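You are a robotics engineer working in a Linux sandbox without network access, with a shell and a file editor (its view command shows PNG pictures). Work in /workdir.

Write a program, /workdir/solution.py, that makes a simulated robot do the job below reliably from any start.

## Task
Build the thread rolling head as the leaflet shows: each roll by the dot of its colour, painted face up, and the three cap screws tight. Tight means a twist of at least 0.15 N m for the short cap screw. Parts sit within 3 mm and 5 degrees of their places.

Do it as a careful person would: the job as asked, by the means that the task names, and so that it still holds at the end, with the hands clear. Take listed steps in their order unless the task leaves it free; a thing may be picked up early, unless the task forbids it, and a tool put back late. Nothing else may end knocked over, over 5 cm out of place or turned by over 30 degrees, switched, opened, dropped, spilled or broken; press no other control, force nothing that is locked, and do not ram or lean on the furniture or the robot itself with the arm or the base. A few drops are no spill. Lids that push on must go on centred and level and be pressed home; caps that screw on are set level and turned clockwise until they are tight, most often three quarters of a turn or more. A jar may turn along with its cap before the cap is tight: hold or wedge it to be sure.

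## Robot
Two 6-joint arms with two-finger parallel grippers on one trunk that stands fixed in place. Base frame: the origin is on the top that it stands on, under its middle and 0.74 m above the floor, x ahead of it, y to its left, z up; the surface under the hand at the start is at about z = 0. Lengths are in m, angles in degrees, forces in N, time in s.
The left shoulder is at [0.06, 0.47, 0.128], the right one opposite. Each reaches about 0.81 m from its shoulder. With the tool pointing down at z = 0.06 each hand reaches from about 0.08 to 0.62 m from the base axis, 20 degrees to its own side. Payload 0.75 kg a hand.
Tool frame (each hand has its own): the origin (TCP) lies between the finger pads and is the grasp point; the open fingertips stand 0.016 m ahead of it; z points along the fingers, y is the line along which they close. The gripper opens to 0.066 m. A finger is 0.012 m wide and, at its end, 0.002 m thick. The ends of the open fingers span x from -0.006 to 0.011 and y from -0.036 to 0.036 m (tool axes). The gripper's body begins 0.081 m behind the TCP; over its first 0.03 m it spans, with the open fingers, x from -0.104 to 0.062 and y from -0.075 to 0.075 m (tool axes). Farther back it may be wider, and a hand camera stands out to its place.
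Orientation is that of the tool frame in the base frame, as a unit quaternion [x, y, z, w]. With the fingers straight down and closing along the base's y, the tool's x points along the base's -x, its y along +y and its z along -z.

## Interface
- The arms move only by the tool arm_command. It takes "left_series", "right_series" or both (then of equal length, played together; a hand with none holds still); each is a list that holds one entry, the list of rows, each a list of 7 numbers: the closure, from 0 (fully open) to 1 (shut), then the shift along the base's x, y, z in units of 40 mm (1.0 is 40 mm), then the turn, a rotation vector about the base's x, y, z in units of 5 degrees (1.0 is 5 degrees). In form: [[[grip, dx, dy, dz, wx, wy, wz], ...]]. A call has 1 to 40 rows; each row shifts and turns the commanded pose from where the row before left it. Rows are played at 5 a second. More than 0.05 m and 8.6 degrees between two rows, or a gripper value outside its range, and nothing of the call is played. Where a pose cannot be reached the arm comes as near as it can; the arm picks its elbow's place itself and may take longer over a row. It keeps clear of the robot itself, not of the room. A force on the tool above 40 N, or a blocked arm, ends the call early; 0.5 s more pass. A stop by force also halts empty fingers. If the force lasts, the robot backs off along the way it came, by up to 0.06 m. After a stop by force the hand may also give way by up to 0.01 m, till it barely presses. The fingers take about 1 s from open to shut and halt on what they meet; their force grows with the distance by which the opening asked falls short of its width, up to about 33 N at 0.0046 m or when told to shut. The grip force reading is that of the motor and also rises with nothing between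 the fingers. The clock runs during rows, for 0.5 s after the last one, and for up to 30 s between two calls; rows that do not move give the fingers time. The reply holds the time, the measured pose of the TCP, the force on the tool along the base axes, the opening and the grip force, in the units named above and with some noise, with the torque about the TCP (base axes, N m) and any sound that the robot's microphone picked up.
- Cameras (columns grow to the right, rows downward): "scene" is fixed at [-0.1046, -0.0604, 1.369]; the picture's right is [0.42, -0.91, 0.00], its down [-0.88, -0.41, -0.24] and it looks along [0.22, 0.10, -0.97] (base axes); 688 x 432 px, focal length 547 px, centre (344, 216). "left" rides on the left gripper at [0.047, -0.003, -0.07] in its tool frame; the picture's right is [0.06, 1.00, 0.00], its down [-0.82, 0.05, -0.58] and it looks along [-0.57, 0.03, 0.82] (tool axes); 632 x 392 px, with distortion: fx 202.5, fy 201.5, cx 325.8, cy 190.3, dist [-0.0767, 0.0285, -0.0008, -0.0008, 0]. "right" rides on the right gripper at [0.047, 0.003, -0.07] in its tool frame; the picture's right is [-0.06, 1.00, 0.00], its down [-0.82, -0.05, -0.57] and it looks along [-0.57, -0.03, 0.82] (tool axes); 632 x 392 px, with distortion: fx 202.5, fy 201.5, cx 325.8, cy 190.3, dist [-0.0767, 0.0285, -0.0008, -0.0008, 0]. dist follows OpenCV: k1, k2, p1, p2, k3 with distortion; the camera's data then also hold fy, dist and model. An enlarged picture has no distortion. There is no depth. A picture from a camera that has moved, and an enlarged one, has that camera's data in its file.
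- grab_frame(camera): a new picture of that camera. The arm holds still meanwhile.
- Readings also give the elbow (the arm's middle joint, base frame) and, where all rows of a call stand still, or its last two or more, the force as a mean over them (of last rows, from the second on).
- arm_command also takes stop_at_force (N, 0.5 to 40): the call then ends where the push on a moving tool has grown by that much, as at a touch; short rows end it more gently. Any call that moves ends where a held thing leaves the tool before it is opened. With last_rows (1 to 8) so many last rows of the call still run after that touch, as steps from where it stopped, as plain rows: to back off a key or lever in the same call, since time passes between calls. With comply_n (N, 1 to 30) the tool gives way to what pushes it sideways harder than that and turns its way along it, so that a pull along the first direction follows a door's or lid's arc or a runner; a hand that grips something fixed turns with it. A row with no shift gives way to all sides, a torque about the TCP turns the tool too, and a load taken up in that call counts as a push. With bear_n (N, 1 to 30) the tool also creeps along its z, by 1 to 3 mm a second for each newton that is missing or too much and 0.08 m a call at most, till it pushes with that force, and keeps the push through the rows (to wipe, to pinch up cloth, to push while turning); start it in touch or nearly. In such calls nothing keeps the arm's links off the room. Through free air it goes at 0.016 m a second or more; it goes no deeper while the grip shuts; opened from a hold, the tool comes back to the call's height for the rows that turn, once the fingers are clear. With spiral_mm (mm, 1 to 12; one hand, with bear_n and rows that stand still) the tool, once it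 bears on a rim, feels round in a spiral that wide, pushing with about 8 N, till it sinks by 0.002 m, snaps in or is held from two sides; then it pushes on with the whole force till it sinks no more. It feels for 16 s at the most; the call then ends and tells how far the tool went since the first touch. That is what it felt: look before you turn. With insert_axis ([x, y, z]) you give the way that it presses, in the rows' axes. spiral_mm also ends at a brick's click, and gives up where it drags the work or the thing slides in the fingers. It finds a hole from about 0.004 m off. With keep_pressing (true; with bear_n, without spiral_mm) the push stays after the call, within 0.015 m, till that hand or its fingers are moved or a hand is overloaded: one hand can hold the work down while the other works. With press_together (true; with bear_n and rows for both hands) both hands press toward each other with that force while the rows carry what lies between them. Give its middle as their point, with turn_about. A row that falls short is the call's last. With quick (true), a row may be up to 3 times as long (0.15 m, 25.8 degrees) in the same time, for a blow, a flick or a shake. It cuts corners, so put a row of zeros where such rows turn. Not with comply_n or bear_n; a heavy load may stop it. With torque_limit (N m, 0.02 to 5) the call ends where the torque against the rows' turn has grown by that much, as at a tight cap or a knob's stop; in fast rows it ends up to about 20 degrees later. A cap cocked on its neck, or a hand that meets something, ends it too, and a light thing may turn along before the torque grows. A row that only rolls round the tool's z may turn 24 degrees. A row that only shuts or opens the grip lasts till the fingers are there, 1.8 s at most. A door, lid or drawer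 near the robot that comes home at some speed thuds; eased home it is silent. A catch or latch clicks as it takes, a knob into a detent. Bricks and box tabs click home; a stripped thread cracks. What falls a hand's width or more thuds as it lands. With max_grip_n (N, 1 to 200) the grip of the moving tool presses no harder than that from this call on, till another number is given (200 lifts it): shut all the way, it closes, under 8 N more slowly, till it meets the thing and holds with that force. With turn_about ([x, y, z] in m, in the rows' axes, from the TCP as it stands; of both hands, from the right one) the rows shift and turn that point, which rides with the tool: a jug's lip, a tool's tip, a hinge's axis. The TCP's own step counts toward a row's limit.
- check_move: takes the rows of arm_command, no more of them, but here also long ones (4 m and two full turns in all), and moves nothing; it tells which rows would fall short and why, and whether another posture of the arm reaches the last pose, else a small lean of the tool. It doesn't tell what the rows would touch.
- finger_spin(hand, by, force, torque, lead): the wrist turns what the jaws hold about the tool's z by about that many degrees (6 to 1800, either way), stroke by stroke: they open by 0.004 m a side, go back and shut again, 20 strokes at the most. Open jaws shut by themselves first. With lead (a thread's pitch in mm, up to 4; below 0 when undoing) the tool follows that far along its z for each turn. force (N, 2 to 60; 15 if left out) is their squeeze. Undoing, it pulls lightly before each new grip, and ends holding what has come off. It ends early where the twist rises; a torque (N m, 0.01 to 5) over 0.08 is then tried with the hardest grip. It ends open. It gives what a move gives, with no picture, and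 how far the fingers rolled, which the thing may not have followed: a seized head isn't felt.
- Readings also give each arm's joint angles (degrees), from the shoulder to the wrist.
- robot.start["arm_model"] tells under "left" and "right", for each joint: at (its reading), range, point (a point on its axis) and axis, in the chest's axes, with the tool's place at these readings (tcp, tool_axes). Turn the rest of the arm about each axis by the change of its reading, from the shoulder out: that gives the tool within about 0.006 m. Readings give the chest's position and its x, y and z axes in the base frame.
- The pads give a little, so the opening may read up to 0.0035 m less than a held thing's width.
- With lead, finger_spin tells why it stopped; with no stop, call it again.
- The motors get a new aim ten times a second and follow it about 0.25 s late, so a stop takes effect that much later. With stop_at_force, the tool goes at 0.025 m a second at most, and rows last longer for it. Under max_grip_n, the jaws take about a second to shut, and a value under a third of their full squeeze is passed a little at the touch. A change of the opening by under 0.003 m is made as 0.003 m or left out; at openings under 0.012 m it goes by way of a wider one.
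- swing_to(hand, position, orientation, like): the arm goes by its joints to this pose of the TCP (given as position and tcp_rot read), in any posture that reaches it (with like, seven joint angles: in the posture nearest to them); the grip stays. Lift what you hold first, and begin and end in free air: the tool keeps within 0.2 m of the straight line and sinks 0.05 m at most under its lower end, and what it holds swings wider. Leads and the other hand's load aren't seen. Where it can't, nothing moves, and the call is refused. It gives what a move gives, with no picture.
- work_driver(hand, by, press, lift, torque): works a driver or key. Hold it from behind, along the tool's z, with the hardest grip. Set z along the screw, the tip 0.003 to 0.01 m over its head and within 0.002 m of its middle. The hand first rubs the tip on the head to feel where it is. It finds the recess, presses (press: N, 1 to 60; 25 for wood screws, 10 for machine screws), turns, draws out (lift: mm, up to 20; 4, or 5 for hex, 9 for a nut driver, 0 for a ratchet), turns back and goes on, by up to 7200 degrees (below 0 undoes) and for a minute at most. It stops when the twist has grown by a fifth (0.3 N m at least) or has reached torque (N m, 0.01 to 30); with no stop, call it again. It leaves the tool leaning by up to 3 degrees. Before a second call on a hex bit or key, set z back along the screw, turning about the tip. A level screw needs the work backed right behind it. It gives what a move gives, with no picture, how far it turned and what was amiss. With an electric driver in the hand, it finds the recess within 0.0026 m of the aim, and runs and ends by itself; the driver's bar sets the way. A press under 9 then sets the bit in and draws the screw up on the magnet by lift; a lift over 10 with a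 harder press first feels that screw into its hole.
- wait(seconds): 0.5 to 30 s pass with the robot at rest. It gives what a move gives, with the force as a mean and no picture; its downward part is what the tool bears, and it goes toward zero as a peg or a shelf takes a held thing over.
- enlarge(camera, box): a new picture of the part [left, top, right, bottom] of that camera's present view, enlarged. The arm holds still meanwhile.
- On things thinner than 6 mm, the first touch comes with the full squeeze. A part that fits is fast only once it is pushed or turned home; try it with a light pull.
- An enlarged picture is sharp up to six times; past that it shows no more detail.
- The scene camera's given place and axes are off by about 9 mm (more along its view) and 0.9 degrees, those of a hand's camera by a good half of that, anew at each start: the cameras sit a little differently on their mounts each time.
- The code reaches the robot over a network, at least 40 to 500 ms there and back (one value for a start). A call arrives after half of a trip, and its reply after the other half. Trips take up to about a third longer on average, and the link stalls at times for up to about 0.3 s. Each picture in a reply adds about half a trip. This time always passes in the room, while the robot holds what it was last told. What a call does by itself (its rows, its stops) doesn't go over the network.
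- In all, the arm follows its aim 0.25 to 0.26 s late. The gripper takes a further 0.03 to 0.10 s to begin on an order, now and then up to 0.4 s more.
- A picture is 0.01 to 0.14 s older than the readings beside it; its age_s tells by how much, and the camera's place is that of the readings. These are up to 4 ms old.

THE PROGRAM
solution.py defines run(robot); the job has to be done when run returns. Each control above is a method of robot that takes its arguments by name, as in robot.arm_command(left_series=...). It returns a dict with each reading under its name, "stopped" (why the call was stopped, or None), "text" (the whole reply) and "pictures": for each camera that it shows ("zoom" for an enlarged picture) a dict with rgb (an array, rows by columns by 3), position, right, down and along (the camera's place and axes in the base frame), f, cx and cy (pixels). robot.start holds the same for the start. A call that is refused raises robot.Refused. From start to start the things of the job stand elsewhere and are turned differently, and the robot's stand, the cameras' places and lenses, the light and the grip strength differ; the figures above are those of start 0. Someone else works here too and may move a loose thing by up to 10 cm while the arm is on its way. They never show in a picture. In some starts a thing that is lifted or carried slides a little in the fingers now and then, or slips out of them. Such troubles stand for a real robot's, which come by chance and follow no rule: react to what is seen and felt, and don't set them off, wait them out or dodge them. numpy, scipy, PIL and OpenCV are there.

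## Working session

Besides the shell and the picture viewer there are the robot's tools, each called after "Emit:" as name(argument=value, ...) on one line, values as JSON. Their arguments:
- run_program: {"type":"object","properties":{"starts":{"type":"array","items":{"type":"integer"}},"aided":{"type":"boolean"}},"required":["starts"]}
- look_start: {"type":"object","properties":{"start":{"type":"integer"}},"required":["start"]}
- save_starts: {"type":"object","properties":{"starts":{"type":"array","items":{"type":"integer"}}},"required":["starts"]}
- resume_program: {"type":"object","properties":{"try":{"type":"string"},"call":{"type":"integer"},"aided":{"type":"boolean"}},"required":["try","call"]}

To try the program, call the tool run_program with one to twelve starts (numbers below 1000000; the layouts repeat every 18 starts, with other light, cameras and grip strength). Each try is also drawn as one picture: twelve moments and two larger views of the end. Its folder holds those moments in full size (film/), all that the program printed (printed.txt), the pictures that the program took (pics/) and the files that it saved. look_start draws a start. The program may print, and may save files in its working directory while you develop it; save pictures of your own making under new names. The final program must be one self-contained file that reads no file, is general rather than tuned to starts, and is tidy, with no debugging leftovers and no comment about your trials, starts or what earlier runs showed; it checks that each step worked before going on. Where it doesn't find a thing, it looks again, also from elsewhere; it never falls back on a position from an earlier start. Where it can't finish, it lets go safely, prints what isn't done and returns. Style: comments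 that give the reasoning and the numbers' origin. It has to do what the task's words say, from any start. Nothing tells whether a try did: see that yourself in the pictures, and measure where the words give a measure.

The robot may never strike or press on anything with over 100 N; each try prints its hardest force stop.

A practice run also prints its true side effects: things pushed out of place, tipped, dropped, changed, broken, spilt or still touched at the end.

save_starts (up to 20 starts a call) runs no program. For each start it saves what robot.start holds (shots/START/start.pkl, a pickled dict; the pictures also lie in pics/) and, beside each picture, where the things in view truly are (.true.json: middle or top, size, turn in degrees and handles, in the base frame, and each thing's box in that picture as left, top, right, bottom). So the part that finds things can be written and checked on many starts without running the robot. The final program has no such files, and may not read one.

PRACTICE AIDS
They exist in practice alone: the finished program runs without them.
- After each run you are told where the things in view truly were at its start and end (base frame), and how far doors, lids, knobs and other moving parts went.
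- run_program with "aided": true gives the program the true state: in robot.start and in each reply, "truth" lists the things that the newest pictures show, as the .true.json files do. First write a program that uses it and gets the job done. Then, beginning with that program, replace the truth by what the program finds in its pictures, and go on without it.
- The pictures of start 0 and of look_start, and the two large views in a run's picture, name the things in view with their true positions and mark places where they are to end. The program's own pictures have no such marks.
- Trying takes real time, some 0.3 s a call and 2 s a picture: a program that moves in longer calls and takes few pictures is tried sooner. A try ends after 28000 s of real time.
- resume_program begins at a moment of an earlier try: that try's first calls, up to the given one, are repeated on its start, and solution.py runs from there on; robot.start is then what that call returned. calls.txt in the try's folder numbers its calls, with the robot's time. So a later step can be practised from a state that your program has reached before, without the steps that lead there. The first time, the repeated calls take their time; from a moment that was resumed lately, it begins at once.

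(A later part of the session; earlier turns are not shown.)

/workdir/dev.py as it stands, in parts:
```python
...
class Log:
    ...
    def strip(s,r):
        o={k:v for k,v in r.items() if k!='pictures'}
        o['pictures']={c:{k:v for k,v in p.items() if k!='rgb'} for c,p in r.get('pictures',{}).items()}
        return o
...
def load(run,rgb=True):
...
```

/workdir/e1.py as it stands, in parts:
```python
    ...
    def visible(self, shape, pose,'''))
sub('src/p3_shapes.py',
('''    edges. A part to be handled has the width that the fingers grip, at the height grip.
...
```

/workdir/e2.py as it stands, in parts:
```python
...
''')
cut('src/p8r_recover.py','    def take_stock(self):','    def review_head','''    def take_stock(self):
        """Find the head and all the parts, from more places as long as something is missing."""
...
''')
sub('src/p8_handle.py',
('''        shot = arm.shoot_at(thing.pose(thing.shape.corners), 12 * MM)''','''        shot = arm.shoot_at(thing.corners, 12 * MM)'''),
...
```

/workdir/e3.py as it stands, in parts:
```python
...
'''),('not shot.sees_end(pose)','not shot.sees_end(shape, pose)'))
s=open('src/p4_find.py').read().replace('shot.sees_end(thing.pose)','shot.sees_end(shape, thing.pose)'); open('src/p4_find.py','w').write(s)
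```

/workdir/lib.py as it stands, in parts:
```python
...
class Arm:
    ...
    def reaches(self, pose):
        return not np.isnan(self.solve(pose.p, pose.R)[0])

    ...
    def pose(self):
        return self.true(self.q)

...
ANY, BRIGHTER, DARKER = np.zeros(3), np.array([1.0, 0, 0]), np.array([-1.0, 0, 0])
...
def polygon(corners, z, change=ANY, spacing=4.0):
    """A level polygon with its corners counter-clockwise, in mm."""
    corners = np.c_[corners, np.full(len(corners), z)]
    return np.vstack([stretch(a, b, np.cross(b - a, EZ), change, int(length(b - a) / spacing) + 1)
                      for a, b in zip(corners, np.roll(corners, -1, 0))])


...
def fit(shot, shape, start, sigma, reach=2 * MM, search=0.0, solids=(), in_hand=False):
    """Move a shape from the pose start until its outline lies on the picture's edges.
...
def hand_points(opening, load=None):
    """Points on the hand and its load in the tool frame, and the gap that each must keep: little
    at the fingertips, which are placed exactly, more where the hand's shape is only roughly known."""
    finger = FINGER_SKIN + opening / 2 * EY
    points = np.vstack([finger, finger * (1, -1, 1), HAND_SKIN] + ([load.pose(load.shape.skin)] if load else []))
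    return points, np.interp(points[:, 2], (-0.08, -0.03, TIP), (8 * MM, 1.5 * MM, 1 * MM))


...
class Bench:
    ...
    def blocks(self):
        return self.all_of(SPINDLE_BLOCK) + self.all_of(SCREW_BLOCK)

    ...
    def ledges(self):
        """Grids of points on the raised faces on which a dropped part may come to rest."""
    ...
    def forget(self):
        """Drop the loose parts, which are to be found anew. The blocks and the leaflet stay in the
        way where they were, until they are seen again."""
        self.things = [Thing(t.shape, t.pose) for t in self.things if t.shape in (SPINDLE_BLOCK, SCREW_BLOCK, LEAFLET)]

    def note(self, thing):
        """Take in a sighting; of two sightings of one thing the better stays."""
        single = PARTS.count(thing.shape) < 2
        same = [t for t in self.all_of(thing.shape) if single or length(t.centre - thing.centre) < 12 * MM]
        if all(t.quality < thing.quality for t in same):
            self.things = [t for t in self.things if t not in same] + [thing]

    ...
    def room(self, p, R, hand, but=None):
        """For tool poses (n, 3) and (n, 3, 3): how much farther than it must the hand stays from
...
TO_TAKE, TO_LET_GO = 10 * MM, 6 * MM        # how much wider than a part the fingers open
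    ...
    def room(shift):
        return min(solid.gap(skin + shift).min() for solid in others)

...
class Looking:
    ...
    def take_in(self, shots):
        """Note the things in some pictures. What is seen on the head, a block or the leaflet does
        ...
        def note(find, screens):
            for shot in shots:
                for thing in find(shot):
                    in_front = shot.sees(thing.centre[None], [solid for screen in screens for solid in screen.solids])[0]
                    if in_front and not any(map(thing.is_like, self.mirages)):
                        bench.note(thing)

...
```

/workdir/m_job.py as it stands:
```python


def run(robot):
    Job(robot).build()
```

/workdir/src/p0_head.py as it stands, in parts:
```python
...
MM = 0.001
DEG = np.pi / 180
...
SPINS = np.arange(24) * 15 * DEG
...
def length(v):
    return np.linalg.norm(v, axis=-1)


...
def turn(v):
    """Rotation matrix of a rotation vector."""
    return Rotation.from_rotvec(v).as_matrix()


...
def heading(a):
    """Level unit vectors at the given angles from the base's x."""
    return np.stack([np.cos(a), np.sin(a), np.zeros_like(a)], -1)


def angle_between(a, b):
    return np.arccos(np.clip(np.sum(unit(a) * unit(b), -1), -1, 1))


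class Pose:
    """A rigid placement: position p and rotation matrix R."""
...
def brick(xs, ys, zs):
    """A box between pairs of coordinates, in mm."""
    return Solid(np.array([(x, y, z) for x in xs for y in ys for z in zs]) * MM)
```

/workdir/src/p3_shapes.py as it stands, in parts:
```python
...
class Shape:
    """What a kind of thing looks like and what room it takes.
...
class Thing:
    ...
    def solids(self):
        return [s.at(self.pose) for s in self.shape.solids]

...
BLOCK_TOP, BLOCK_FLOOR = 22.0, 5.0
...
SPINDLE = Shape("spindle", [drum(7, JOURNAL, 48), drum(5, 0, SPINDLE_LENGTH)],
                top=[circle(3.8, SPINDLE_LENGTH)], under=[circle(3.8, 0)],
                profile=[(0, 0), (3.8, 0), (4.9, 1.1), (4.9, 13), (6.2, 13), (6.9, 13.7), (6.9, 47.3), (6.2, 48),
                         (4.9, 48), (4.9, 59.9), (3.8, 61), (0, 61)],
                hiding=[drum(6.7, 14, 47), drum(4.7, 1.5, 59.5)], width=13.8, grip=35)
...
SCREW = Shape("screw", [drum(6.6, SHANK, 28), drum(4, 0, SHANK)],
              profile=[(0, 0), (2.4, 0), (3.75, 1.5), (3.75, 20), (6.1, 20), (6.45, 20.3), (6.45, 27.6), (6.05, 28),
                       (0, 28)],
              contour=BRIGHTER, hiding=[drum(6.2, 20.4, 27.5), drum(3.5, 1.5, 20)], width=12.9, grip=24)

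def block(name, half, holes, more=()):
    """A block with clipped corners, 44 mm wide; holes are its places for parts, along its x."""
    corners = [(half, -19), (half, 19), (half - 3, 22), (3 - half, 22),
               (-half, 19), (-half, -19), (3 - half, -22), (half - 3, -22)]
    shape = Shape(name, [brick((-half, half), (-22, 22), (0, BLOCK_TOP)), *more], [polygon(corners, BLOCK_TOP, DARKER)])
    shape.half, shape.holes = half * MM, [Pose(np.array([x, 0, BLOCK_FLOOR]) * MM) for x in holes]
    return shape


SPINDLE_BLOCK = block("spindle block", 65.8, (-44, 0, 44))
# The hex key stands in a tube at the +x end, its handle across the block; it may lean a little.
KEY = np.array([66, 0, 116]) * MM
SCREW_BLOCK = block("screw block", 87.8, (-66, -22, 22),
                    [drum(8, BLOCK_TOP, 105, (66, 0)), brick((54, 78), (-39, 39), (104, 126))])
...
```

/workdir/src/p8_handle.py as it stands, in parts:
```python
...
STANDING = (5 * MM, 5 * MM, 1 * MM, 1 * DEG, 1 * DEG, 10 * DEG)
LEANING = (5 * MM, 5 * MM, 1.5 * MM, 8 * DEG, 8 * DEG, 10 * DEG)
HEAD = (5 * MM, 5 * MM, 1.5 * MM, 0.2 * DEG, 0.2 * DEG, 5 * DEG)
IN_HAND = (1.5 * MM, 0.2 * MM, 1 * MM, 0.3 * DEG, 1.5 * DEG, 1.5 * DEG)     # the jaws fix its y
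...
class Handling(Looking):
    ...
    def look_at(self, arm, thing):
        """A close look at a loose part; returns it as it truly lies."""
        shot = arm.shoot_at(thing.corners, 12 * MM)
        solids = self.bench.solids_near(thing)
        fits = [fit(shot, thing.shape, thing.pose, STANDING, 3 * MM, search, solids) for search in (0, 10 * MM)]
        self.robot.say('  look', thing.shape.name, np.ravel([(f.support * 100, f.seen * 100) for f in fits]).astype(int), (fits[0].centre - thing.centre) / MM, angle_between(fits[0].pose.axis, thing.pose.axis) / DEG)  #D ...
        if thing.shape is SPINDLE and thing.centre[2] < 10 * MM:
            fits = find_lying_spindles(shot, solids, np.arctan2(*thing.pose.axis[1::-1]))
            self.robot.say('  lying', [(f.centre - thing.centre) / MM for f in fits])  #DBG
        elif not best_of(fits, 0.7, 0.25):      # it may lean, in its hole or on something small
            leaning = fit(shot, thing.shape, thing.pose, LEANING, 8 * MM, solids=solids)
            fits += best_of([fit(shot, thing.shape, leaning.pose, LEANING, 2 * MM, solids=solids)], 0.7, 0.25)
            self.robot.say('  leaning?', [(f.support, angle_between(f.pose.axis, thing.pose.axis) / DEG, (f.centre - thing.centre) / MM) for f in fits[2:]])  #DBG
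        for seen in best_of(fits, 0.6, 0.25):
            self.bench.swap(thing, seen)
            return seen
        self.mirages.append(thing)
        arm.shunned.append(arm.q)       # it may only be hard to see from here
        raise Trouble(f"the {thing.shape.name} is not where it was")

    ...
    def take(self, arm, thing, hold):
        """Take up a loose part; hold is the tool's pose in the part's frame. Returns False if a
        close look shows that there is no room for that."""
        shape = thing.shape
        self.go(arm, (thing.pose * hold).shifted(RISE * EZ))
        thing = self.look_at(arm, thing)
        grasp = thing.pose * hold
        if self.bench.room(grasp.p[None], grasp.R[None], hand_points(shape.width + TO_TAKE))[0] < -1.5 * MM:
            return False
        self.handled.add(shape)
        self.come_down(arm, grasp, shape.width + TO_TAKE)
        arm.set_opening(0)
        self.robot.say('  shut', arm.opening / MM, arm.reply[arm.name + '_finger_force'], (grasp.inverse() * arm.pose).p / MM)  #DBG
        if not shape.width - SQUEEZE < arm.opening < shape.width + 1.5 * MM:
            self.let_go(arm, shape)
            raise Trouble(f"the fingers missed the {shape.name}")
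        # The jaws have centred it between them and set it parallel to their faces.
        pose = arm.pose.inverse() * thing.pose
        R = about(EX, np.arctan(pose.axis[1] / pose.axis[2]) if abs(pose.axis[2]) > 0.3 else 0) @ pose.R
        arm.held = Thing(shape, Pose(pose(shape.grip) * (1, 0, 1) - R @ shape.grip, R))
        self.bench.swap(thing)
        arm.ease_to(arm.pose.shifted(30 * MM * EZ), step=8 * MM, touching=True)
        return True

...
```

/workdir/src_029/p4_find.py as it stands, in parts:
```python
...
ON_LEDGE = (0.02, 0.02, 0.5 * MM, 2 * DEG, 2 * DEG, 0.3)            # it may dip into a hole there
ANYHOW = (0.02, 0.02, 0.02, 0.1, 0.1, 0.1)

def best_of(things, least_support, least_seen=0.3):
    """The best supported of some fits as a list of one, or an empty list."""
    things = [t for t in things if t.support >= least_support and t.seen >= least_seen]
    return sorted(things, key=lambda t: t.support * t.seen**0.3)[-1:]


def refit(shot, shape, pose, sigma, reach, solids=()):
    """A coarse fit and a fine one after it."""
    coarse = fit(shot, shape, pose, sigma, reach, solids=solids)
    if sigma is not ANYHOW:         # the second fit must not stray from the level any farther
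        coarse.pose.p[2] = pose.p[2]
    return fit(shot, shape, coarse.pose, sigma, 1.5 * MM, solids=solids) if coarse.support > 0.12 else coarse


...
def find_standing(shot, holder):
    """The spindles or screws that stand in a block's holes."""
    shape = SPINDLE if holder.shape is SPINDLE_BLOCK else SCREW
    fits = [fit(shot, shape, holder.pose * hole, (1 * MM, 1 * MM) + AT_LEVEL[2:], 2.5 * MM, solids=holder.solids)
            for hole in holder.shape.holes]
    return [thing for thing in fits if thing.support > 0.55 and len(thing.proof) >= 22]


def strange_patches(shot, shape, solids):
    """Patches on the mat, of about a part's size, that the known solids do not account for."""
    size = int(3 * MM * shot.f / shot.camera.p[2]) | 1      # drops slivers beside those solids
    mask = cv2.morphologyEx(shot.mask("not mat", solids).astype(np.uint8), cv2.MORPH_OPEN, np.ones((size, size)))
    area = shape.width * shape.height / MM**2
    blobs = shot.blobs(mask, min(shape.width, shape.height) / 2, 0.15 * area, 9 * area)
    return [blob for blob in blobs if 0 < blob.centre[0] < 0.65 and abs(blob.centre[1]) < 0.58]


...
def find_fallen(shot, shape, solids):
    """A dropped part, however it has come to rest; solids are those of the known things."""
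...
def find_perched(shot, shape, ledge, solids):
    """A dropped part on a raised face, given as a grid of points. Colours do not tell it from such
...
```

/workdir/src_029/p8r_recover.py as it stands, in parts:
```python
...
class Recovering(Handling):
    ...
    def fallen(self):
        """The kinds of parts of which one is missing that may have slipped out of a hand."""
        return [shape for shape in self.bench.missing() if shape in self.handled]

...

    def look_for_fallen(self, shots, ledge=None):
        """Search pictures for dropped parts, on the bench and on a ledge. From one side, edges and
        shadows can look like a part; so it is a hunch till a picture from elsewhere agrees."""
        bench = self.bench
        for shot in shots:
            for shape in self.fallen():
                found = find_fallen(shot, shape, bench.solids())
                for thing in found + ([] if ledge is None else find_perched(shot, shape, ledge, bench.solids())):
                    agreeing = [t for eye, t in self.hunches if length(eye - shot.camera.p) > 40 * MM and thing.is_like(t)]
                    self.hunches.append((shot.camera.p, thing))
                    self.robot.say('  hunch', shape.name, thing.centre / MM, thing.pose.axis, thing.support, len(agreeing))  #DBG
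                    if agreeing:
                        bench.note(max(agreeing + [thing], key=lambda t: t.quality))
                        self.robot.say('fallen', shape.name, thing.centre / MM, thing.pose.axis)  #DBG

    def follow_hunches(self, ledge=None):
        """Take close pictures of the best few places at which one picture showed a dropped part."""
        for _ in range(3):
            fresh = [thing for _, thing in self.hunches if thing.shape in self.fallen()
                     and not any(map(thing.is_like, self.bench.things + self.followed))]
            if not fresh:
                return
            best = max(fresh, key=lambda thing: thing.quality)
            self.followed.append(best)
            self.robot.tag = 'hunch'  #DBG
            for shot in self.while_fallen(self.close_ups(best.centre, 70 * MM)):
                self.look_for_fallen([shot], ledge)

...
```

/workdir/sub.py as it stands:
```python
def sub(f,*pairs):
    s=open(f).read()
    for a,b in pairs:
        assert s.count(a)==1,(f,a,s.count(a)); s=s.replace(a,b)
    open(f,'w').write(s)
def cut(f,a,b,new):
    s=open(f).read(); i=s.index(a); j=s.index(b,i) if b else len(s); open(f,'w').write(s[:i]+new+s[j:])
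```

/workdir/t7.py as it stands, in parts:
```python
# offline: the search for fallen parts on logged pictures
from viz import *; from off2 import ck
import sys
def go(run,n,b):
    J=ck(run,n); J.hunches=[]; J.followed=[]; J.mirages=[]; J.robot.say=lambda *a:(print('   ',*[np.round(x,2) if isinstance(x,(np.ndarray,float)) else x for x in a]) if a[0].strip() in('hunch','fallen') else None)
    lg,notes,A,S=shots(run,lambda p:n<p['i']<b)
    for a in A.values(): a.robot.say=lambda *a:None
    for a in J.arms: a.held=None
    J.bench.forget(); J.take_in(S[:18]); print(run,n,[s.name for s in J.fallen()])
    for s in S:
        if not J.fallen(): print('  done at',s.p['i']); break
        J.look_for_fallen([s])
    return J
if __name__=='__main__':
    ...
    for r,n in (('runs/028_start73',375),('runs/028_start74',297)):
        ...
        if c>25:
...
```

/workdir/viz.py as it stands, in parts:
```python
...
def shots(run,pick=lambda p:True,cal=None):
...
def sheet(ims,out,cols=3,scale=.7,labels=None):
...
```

View /workdir/v/a.png

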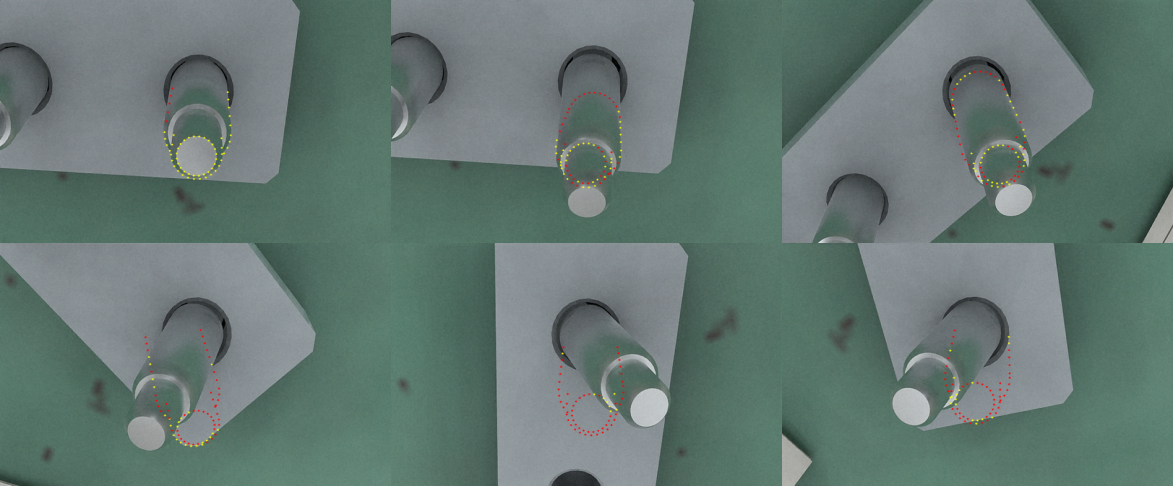

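```bash
cd /workdir; cat > /tmp/e6.py <<'E'
from sub import *
sub('src/p8_handle.py',('LEANING = (5 * MM, 5 * MM, 1.5 * MM, 8 * DEG, 8 * DEG, 10 * DEG)\n',''),
('''        elif not best_of(fits, 0.7, 0.25):      # it may lean, in its hole or on something small
            leaning = fit(shot, thing.shape, thing.pose, LEANING, 8 * MM, solids=solids)
            fits += best_of([fit(shot, thing.shape, leaning.pose, LEANING, 2 * MM, solids=solids)], 0.7, 0.25)
''','''        elif not best_of(fits, 0.7, 0.25):
            fits += find_leaning(shot, thing.shape, thing.pose, solids)
'''))
sub('src/p4_find.py',('ANYHOW = (','LEANING = (5 * MM, 5 * MM, 0.5 * MM, 5 * DEG, 5 * DEG, 0.3)\nANYHOW = ('),
('''def strange_patches(''','''def find_leaning(shot, shape, pose, solids):
    """A part that leans by some 10 degrees from a pose, in its hole or on something small."""
    starts = [pose * Pose(R=turn(10 * DEG * way)) for way in heading(SPINS[::3])]
    return best_of([refit(shot, shape, start, LEANING, 4 * MM, solids) for start in starts], 0.7, 0.25)


def strange_patches('''),
('''    shape = SPINDLE if holder.shape is SPINDLE_BLOCK else SCREW
    fits = [fit(shot, shape, holder.pose * hole,''','''    fits = [fit(shot, holder.shape.holds, holder.pose * hole,'''))
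sub('src/p3_shapes.py',('def block(name, half, holes, more=()):','def block(holds, half, holes, more=()):'),
('''holes are its places for parts, along its x."""''','''holes are its places for the parts it holds, along its x."""'''),
('''    shape = Shape(name, [brick((-half, half), (-22, 22), (0, BLOCK_TOP)), *more], [polygon(corners, BLOCK_TOP, DARKER)])
    shape.half, shape.holes = half * MM, [Pose(np.array([x, 0, BLOCK_FLOOR]) * MM) for x in holes]
''','''    shape = Shape(holds.name + " block", [brick((-half, half), (-22, 22), (0, BLOCK_TOP)), *more],
                  [polygon(corners, BLOCK_TOP, DARKER)])
    shape.half, shape.holds, shape.holes = half * MM, holds, [Pose(np.array([x, 0, BLOCK_FLOOR]) * MM) for x in holes]
'''),('block("spindle block", 65.8','block(SPINDLE, 65.8'),('block("screw block", 87.8','block(SCREW, 87.8'))
sub('src/p8r_recover.py',('''                found = find_fallen(shot, shape, bench.solids())
                for thing in found + ([] if ledge is None else find_perched(shot, shape, ledge, bench.solids())):
''','''                found = find_fallen(shot, shape, bench.solids())
                if ledge is not None:
                    found += find_perched(shot, shape, ledge, bench.solids())
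                    found += [thing for block in bench.blocks() if block.shape.holds is shape for hole in block.shape.holes
                              for thing in find_leaning(shot, shape, block.pose * hole, block.solids)]
                for thing in found:
'''))
E
python3 /tmp/e6.py; ./build.sh m_job.py; python3 t10.py 2>&1 | sed 's/np.float64//g' | cut -c1-200 | grep -v "look spindle"|head -16
```

```text
[579, 718, 869, 1008, 1153]
0.9042685805940036 [443.17199218 256.14010126   9.06289111] [0.05000773 0.00136979 0.99874789]
61 ok 0.9290571936287664 1.5687188154053155
  leaning? [((0.8808676776755505), (18.550043947475597), array([-1.5,  1.3,  0.5]))]
100 ok 0.8808676776755505 18.550043947475597
  leaning? [((0.7909756360670925), (19.297097020735784), array([1.2, 1.7, 0.4]))]
245 ok 0.7909756360670925 19.297097020735784
  leaning? [((0.7921864599212606), (19.03213873773118), array([ 0.3, -3.3, -0.3]))]
390 ok 0.7921864599212606 19.03213873773118
  leaning? [((0.8021334387074139), (18.263959529740937), array([ 4. ,  2.2, -0.4]))]
579 ok 0.8021334387074139 18.263959529740937
  leaning? []
718 the spindle is not where it was
  leaning? [((0.8098509141092384), (16.92811724199464), array([2.6, 0.9, 0.1]))]
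869 ok 0.8098509141092384 16.92811724199464
[0.09380207 0.02234936 0.14290364] [-0.56643785  0.64633787 -0.51126855] [  67.97225162   15.11122157  106.43309191   73.08458541   53.34157981
```

```bash
cd /workdir; cat > /tmp/e7.py <<'E'
from sub import *
sub('src/p4_find.py',('by some 10 degrees from a pose','by up to 20 degrees from a pose'),('turn(10 * DEG * way)) for way in heading(SPINS[::3])]','turn(13 * DEG * way)) for way in heading(SPINS[::2])]'))
sub('src/p8_handle.py',('''Returns False if a
        close look shows that there is no room for that."""''','''Returns False if a
        close look shows that this has to be planned anew."""'''),
('''        thing = self.look_at(arm, thing)
        grasp = thing.pose * hold
        if self.bench.room(grasp.p[None], grasp.R[None], hand_points(shape.width + TO_TAKE))[0] < -1.5 * MM:
            return False
''','''        expected, thing = thing, self.look_at(arm, thing)
        grasp = thing.pose * hold
        if (self.bench.room(grasp.p[None], grasp.R[None], hand_points(shape.width + TO_TAKE))[0] < -1.5 * MM
                or not arm.reaches(grasp) or angle_between(thing.pose.axis, expected.pose.axis) > 10 * DEG):
            return False
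'''))
E
python3 /tmp/e7.py; ./build.sh m_job.py; python3 t10.py 2>&1 | sed 's/np.float64//g' | cut -c1-200 | grep -E "ok|not where"; grep -h "perched?" runs/028_start75/say.txt | head -5|cut -c1-120;  grep -h "perched?" runs/028_start77/say.txt | head -4|cut -c1-120; python3 - <<'E'
from viz import *
ims=[];L=[]
for run,a,b in (('runs/028_start75',154,215),('runs/028_start77',278,340)):
    lg,notes,ps=load(run,False)
    P=[p for p in ps if a<p['i']<b and p['tag']=='ledge'][:3]
    for p in P: ims.append((255*(cv2.imread(p['file'])/255)**.7).astype('u1')); L.append(p['i'])
sheet(ims,'v/a.png',3,.66,L)
E
```

```text
  look spindle [91 60 92 60] [-2.7  1.6  2.2] 1.481964836188883
61 ok 0.9290571936287664 1.5687188154053155
  look spindle [54 61 53 60] [-0.6  1.   0.6] 0.6045856248991677
100 the spindle is not where it was
  look spindle [29 62 50 62] [ 0.6  1.2 -0.3] 0.766080940225839
245 ok 0.7521331994630884 19.28896929451693
  look spindle [20 62 52 60] [ 1.   1.1 -0.4] 1.7514476610933416
390 ok 0.7359416792784783 19.091872851877
  look spindle [12 60 37 60] [ 0.3  1.2 -0.1] 0.29830368612201025
579 ok 0.7824978689854395 18.06791508288549
  look spindle [22 62 52 62] [-0.5 -1.4  0. ] 0.8958836536625211
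718 ok 0.7035199730126331 18.49309048020483
  look spindle [50 61 47 60] [ 0.7  1.7 -0.5] 1.0764474186545512
869 ok 0.7898618684310645 16.955773733354157
[192 272s]   perched? spindle 0.46 0.69 [202.  164.5  41.1] [-0.3 -0.9  0. ]
[194 278s]   perched? spindle 0.51 0.54 [203.7 199.8  41.8] [-1.   0.3  0.1]
[196 282s]   perched? spindle 0.56 0.53 [213.7 197.1  41.2] [ 0.9 -0.5  0. ]
[198 289s]   perched? spindle 0.6 0.75 [212.3 194.6  40.5] [ 1.  -0.2 -0. ]
[200 292s]   perched? spindle 0.38 0.84 [380.  177.   53.7] [ 0. -0.  1.]
[317 587s]   perched? spindle 0.48 0.77 [190.2 102.1  42.4] [ 0.7 -0.7  0.1]
[319 592s]   perched? spindle 0.86 0.93 [182.3 104.8  40.6] [ 0.5 -0.9 -0. ]
[321 598s]   perched? spindle 0.54 0.71 [216.5 109.4  41.9] [0.4 0.9 0. ]
[323 603s]   perched? spindle 0.59 1.0 [183.6 106.7  41.2] [-0.5  0.9 -0. ]
```

View /workdir/v/a.png

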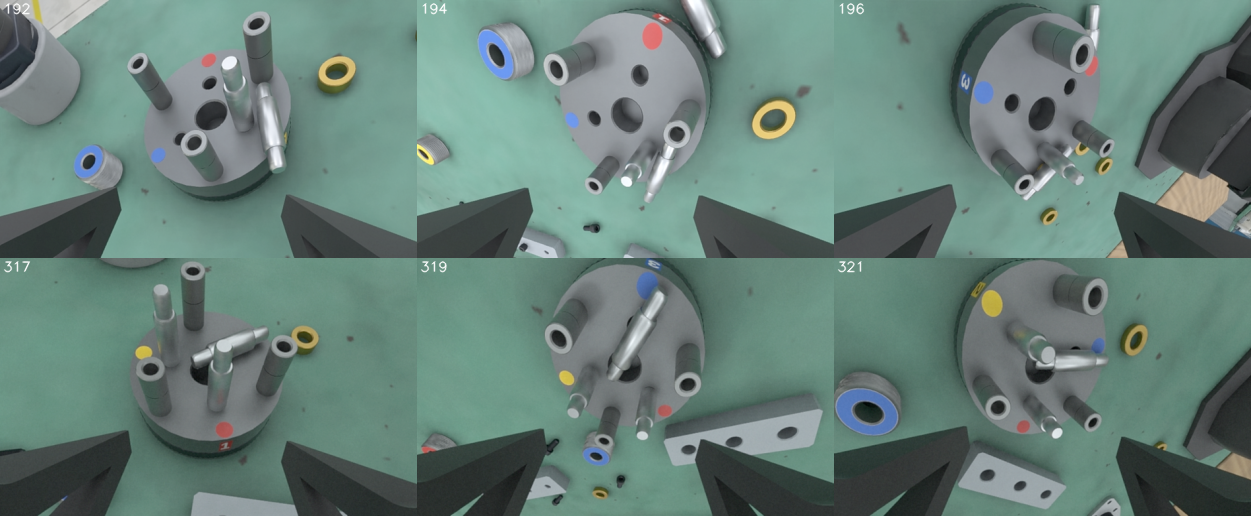

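```bash
cd /workdir; cat > /tmp/e8.py <<'E'
from sub import *
sub('src/p4_find.py',('''    starts = [pose * Pose(R=turn(13 * DEG * way)) for way in heading(SPINS[::2])]
    return best_of([refit(shot, shape, start, LEANING, 4 * MM, solids) for start in starts], 0.7, 0.25)''',
'''    starts = [pose * Pose(R=turn(tilt * DEG * way)) for tilt in (9, 17) for way in heading(SPINS[::2])]
    return best_of([refit(shot, shape, start, LEANING, 4 * MM, solids) for start in starts], 0.66, 0.25)'''))
cut('src/p8r_recover.py','    def look_for_fallen','    def follow_hunches','''    def look_for_fallen(self, shots, ledge=None):
        """Search pictures for dropped parts, on the bench and on a ledge. From one side, edges and
        shadows can look like a part; so it is a hunch till a picture from elsewhere bears it out."""
        bench = self.bench
        for shot in shots:
            for shape in self.fallen():
                solids = bench.solids()
                found = find_fallen(shot, shape, solids)
                if ledge is not None:
                    found += find_perched(shot, shape, ledge, solids)
                    found += [thing for block in bench.blocks() if block.shape.holds is shape for hole in block.shape.holes
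                              for thing in find_leaning(shot, shape, block.pose * hole, block.solids)]
                for eye, hunch in self.hunches:
                    if hunch.shape is shape and length(eye - shot.camera.p) > 40 * MM:
                        again = best_of([fit(shot, shape, hunch.pose, AGAIN, solids=solids)], 0.55, 0.4)
                        for thing in filter(hunch.is_like, found + again):
                            bench.note(max(hunch, thing, key=lambda t: t.quality))
                            self.robot.say('fallen', shape.name, thing.centre / MM, thing.pose.axis, hunch.support, thing.support)  #DBG
                self.hunches += [(shot.camera.p, thing) for thing in found]
                for thing in found: self.robot.say('  hunch', shape.name, thing.centre / MM, thing.pose.axis, thing.support)  #DBG

''')
sub('src/p4_find.py',('ANYHOW = (','AGAIN = (1 * MM, 1 * MM, 1 * MM, 2 * DEG, 2 * DEG, 2 * DEG)             # from one picture to the next\nANYHOW = ('))
E
python3 /tmp/e8.py; ./build.sh m_job.py; python3 t10.py 2>&1 | sed 's/np.float64//g' | cut -c1-200 | grep -E " ok|not where"; cat > t7b.py <<'E'
from t7 import *
for run,n,b in (('runs/028_start77',278,342),('runs/028_start75',154,216),('runs/028_start78',236,300),('runs/028_start76',246,300),('runs/028_start72',292,360)):
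    J=ck(run,n); J.hunches=[]; J.followed=[]; J.mirages=[]; J.robot.say=lambda *a:(print('   ',s.p['i'],*[np.round(x,2) if isinstance(x,(np.ndarray,float)) else x for x in a]) if a[0].strip() in('hunch','fallen') else None)
    lg,notes,A,S=shots(run,lambda p:n<p['i']<b)
    for a in A.values(): a.robot.say=lambda *a:None
    for a in J.arms: a.held=None
    for t in J.bench.blocks(): pass
    J.bench.forget(); J.take_in(S[:18]); print(run,n,[s.name for s in J.fallen()],{tuple(t['centre']) for l in lg[n+4:b] for t in l[2].get('truth') or [] if t['name']=='roll spindle'}); L=list(J.bench.ledges()); k=0; t0=time.time()
    for s in S:
        if not J.fallen(): break
        if s.p['tag']=='ledge' and k<12: J.look_for_fallen([s],L[k//4]); k+=1
        else: J.look_for_fallen([s])
    print(time.time()-t0)
E
python3 t7b.py 2>&1 | cut -c1-170
```

```text
61 ok 0.9290571936287664 1.5687188154053155
100 ok 0.8825057715500805 18.646594759907927
245 ok 0.7821104677945854 19.326093100828842
390 ok 0.8384197720672844 18.871263352092317
579 ok 0.8070607076306 18.035049450743266
718 ok 0.6823435678255636 18.795359363683513
869 ok 0.844257784123684 16.91573676558522
runs/028_start77 278 ['spindle'] {(0.225, 0.099, 0.052), (0.191, 0.064, 0.052), (0.182, 0.107, 0.041)}
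    323   hunch spindle [183.54 106.7   41.04] [-0.5   0.87 -0.  ] 0.62
23.254229307174683
runs/028_start75 154 ['spindle'] {(0.222, 0.199, 0.041), (0.127, 0.202, 0.007), (0.206, 0.187, 0.052)}
    168   hunch spindle [116.57 197.5    7.  ] [0.71 0.71 0.  ] 1.0
    169   hunch spindle [116.74 197.81   7.  ] [0.71 0.71 0.  ] 1.0
    183 fallen spindle [116.11 198.04   7.43] [ 0.71  0.7  -0.02] 1.0 0.63
    183 fallen spindle [116.1  198.16   7.31] [ 0.71  0.7  -0.02] 1.0 0.64
22.39968490600586
runs/028_start78 236 [] {(0.309, 0.086, 0.052), (0.356, 0.034, 0.031), (0.302, 0.038, 0.052)}
0.010329961776733398
runs/028_start76 246 ['spindle'] {(0.192, 0.108, 0.052), (0.486, 0.125, 0.052), (0.486, 0.125, 0.053), (0.225, 0.089, 0.041)}
    253   hunch spindle [490.94 108.22  30.5 ] [0. 0. 1.] 0.71
    254   hunch spindle [490.89 108.32  30.5 ] [0. 0. 1.] 0.74
    268   hunch spindle [491.3  140.75  30.51] [-0.  0.  1.] 0.68
    293   hunch spindle [478.3  120.32  53.43] [ 0.03 -0.01  1.  ] 0.63
    295 fallen spindle [477.66 117.97  53.5 ] [0.02 0.01 1.  ] 0.63 0.75
    295 fallen spindle [479.03 119.08  52.89] [ 0.   -0.01  1.  ] 0.63 0.72
    295   hunch spindle [477.66 117.97  53.5 ] [0.02 0.01 1.  ] 0.75
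    297 fallen spindle [478.37 119.62  53.47] [0.03 0.01 1.  ] 0.75 0.73
13.474676370620728
runs/028_start72 292 ['spindle'] {(0.514, -0.107, 0.007), (0.329, 0.089, 0.052), (0.288, 0.062, 0.052)}
23.23461103439331
```

```bash
cd /workdir; ls; wc -l src/*; cat final.sh build.sh
```

```text
__pycache__
a1.py
a10.py
a11.py
a12.py
a13.py
a14.py
a15.py
a16.py
a17.py
a18.py
a19.py
a2.py
a3.py
a4.py
a5.py
a6.py
a7.py
a8.py
a9.py
bm.py
bm2.py
build.sh
dev.py
doc.txt
dr.sh
e1.py
e2.py
e3.py
ev.py
final.sh
final_029.py
fs.py
hs.py
kk.py
lib.py
ln.py
ln2.py
m_cal.py
m_chk.py
m_col.py
m_drop.py
m_job.py
m_mot.py
m_ramp.py
m_res.py
m_sur.py
m_tq.py
meas.py
mo.py
mo2.py
mo3.py
mo4.py
mo5.py
mo6.py
mo7.py
mont.py
nl.py
off.py
off2.py
pc.py
pics
pl.py
pv.py
replay.py
rs.py
runs
shots
sl.py
solution.py
src
src_017
src_023
src_026
src_027
src_028
src_029
start0
sub.py
t1.py
t10.py
t2.py
t3.py
t4.py
t5.py
t6.py
t7.py
t7b.py
t8.py
t9.py
t9b.py
t9c.py
tp.py
tp2.py
tw.py
tw2.py
v
vis0.py
viz.py
   165 src/p0_head.py
   338 src/p1_arm.py
   313 src/p2_vision.py
   193 src/p3_shapes.py
   218 src/p4_find.py
   151 src/p5_bench.py
   188 src/p6_plan.py
   170 src/p7_look.py
   268 src/p8_handle.py
   130 src/p8r_recover.py
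    95 src/p8t_turn.py
   215 src/p9_job.py
  2444 total
#!/bin/bash
# final.sh -> self-contained solution.py
cat src/p*.py > lib.py
{ cat doc.txt; cat src/p*.py m_job.py | grep -v '#DBG'; } > solution.py
python3 -c "import solution"; grep -nE "robot\.(say|note|tag|shot|checkpoint|truth)|DBG|open\(" solution.py; python3 -m pyflakes solution.py 2>/dev/null; wc -l solution.py
#!/bin/bash
# build.sh MAIN  -> dev solution.py ; lib.py always holds the parts without main
cat src/p*.py > lib.py
{ cat lib.py; cat $1; cat <<'E'


_run = run
def run(robot):
    import sys; sys.path.insert(0, '/workdir')
    from dev import Log
    robot = Log(robot)
    try: _run(robot)
    finally: robot.save()
E
} > solution.py; python3 -c "import solution"
```

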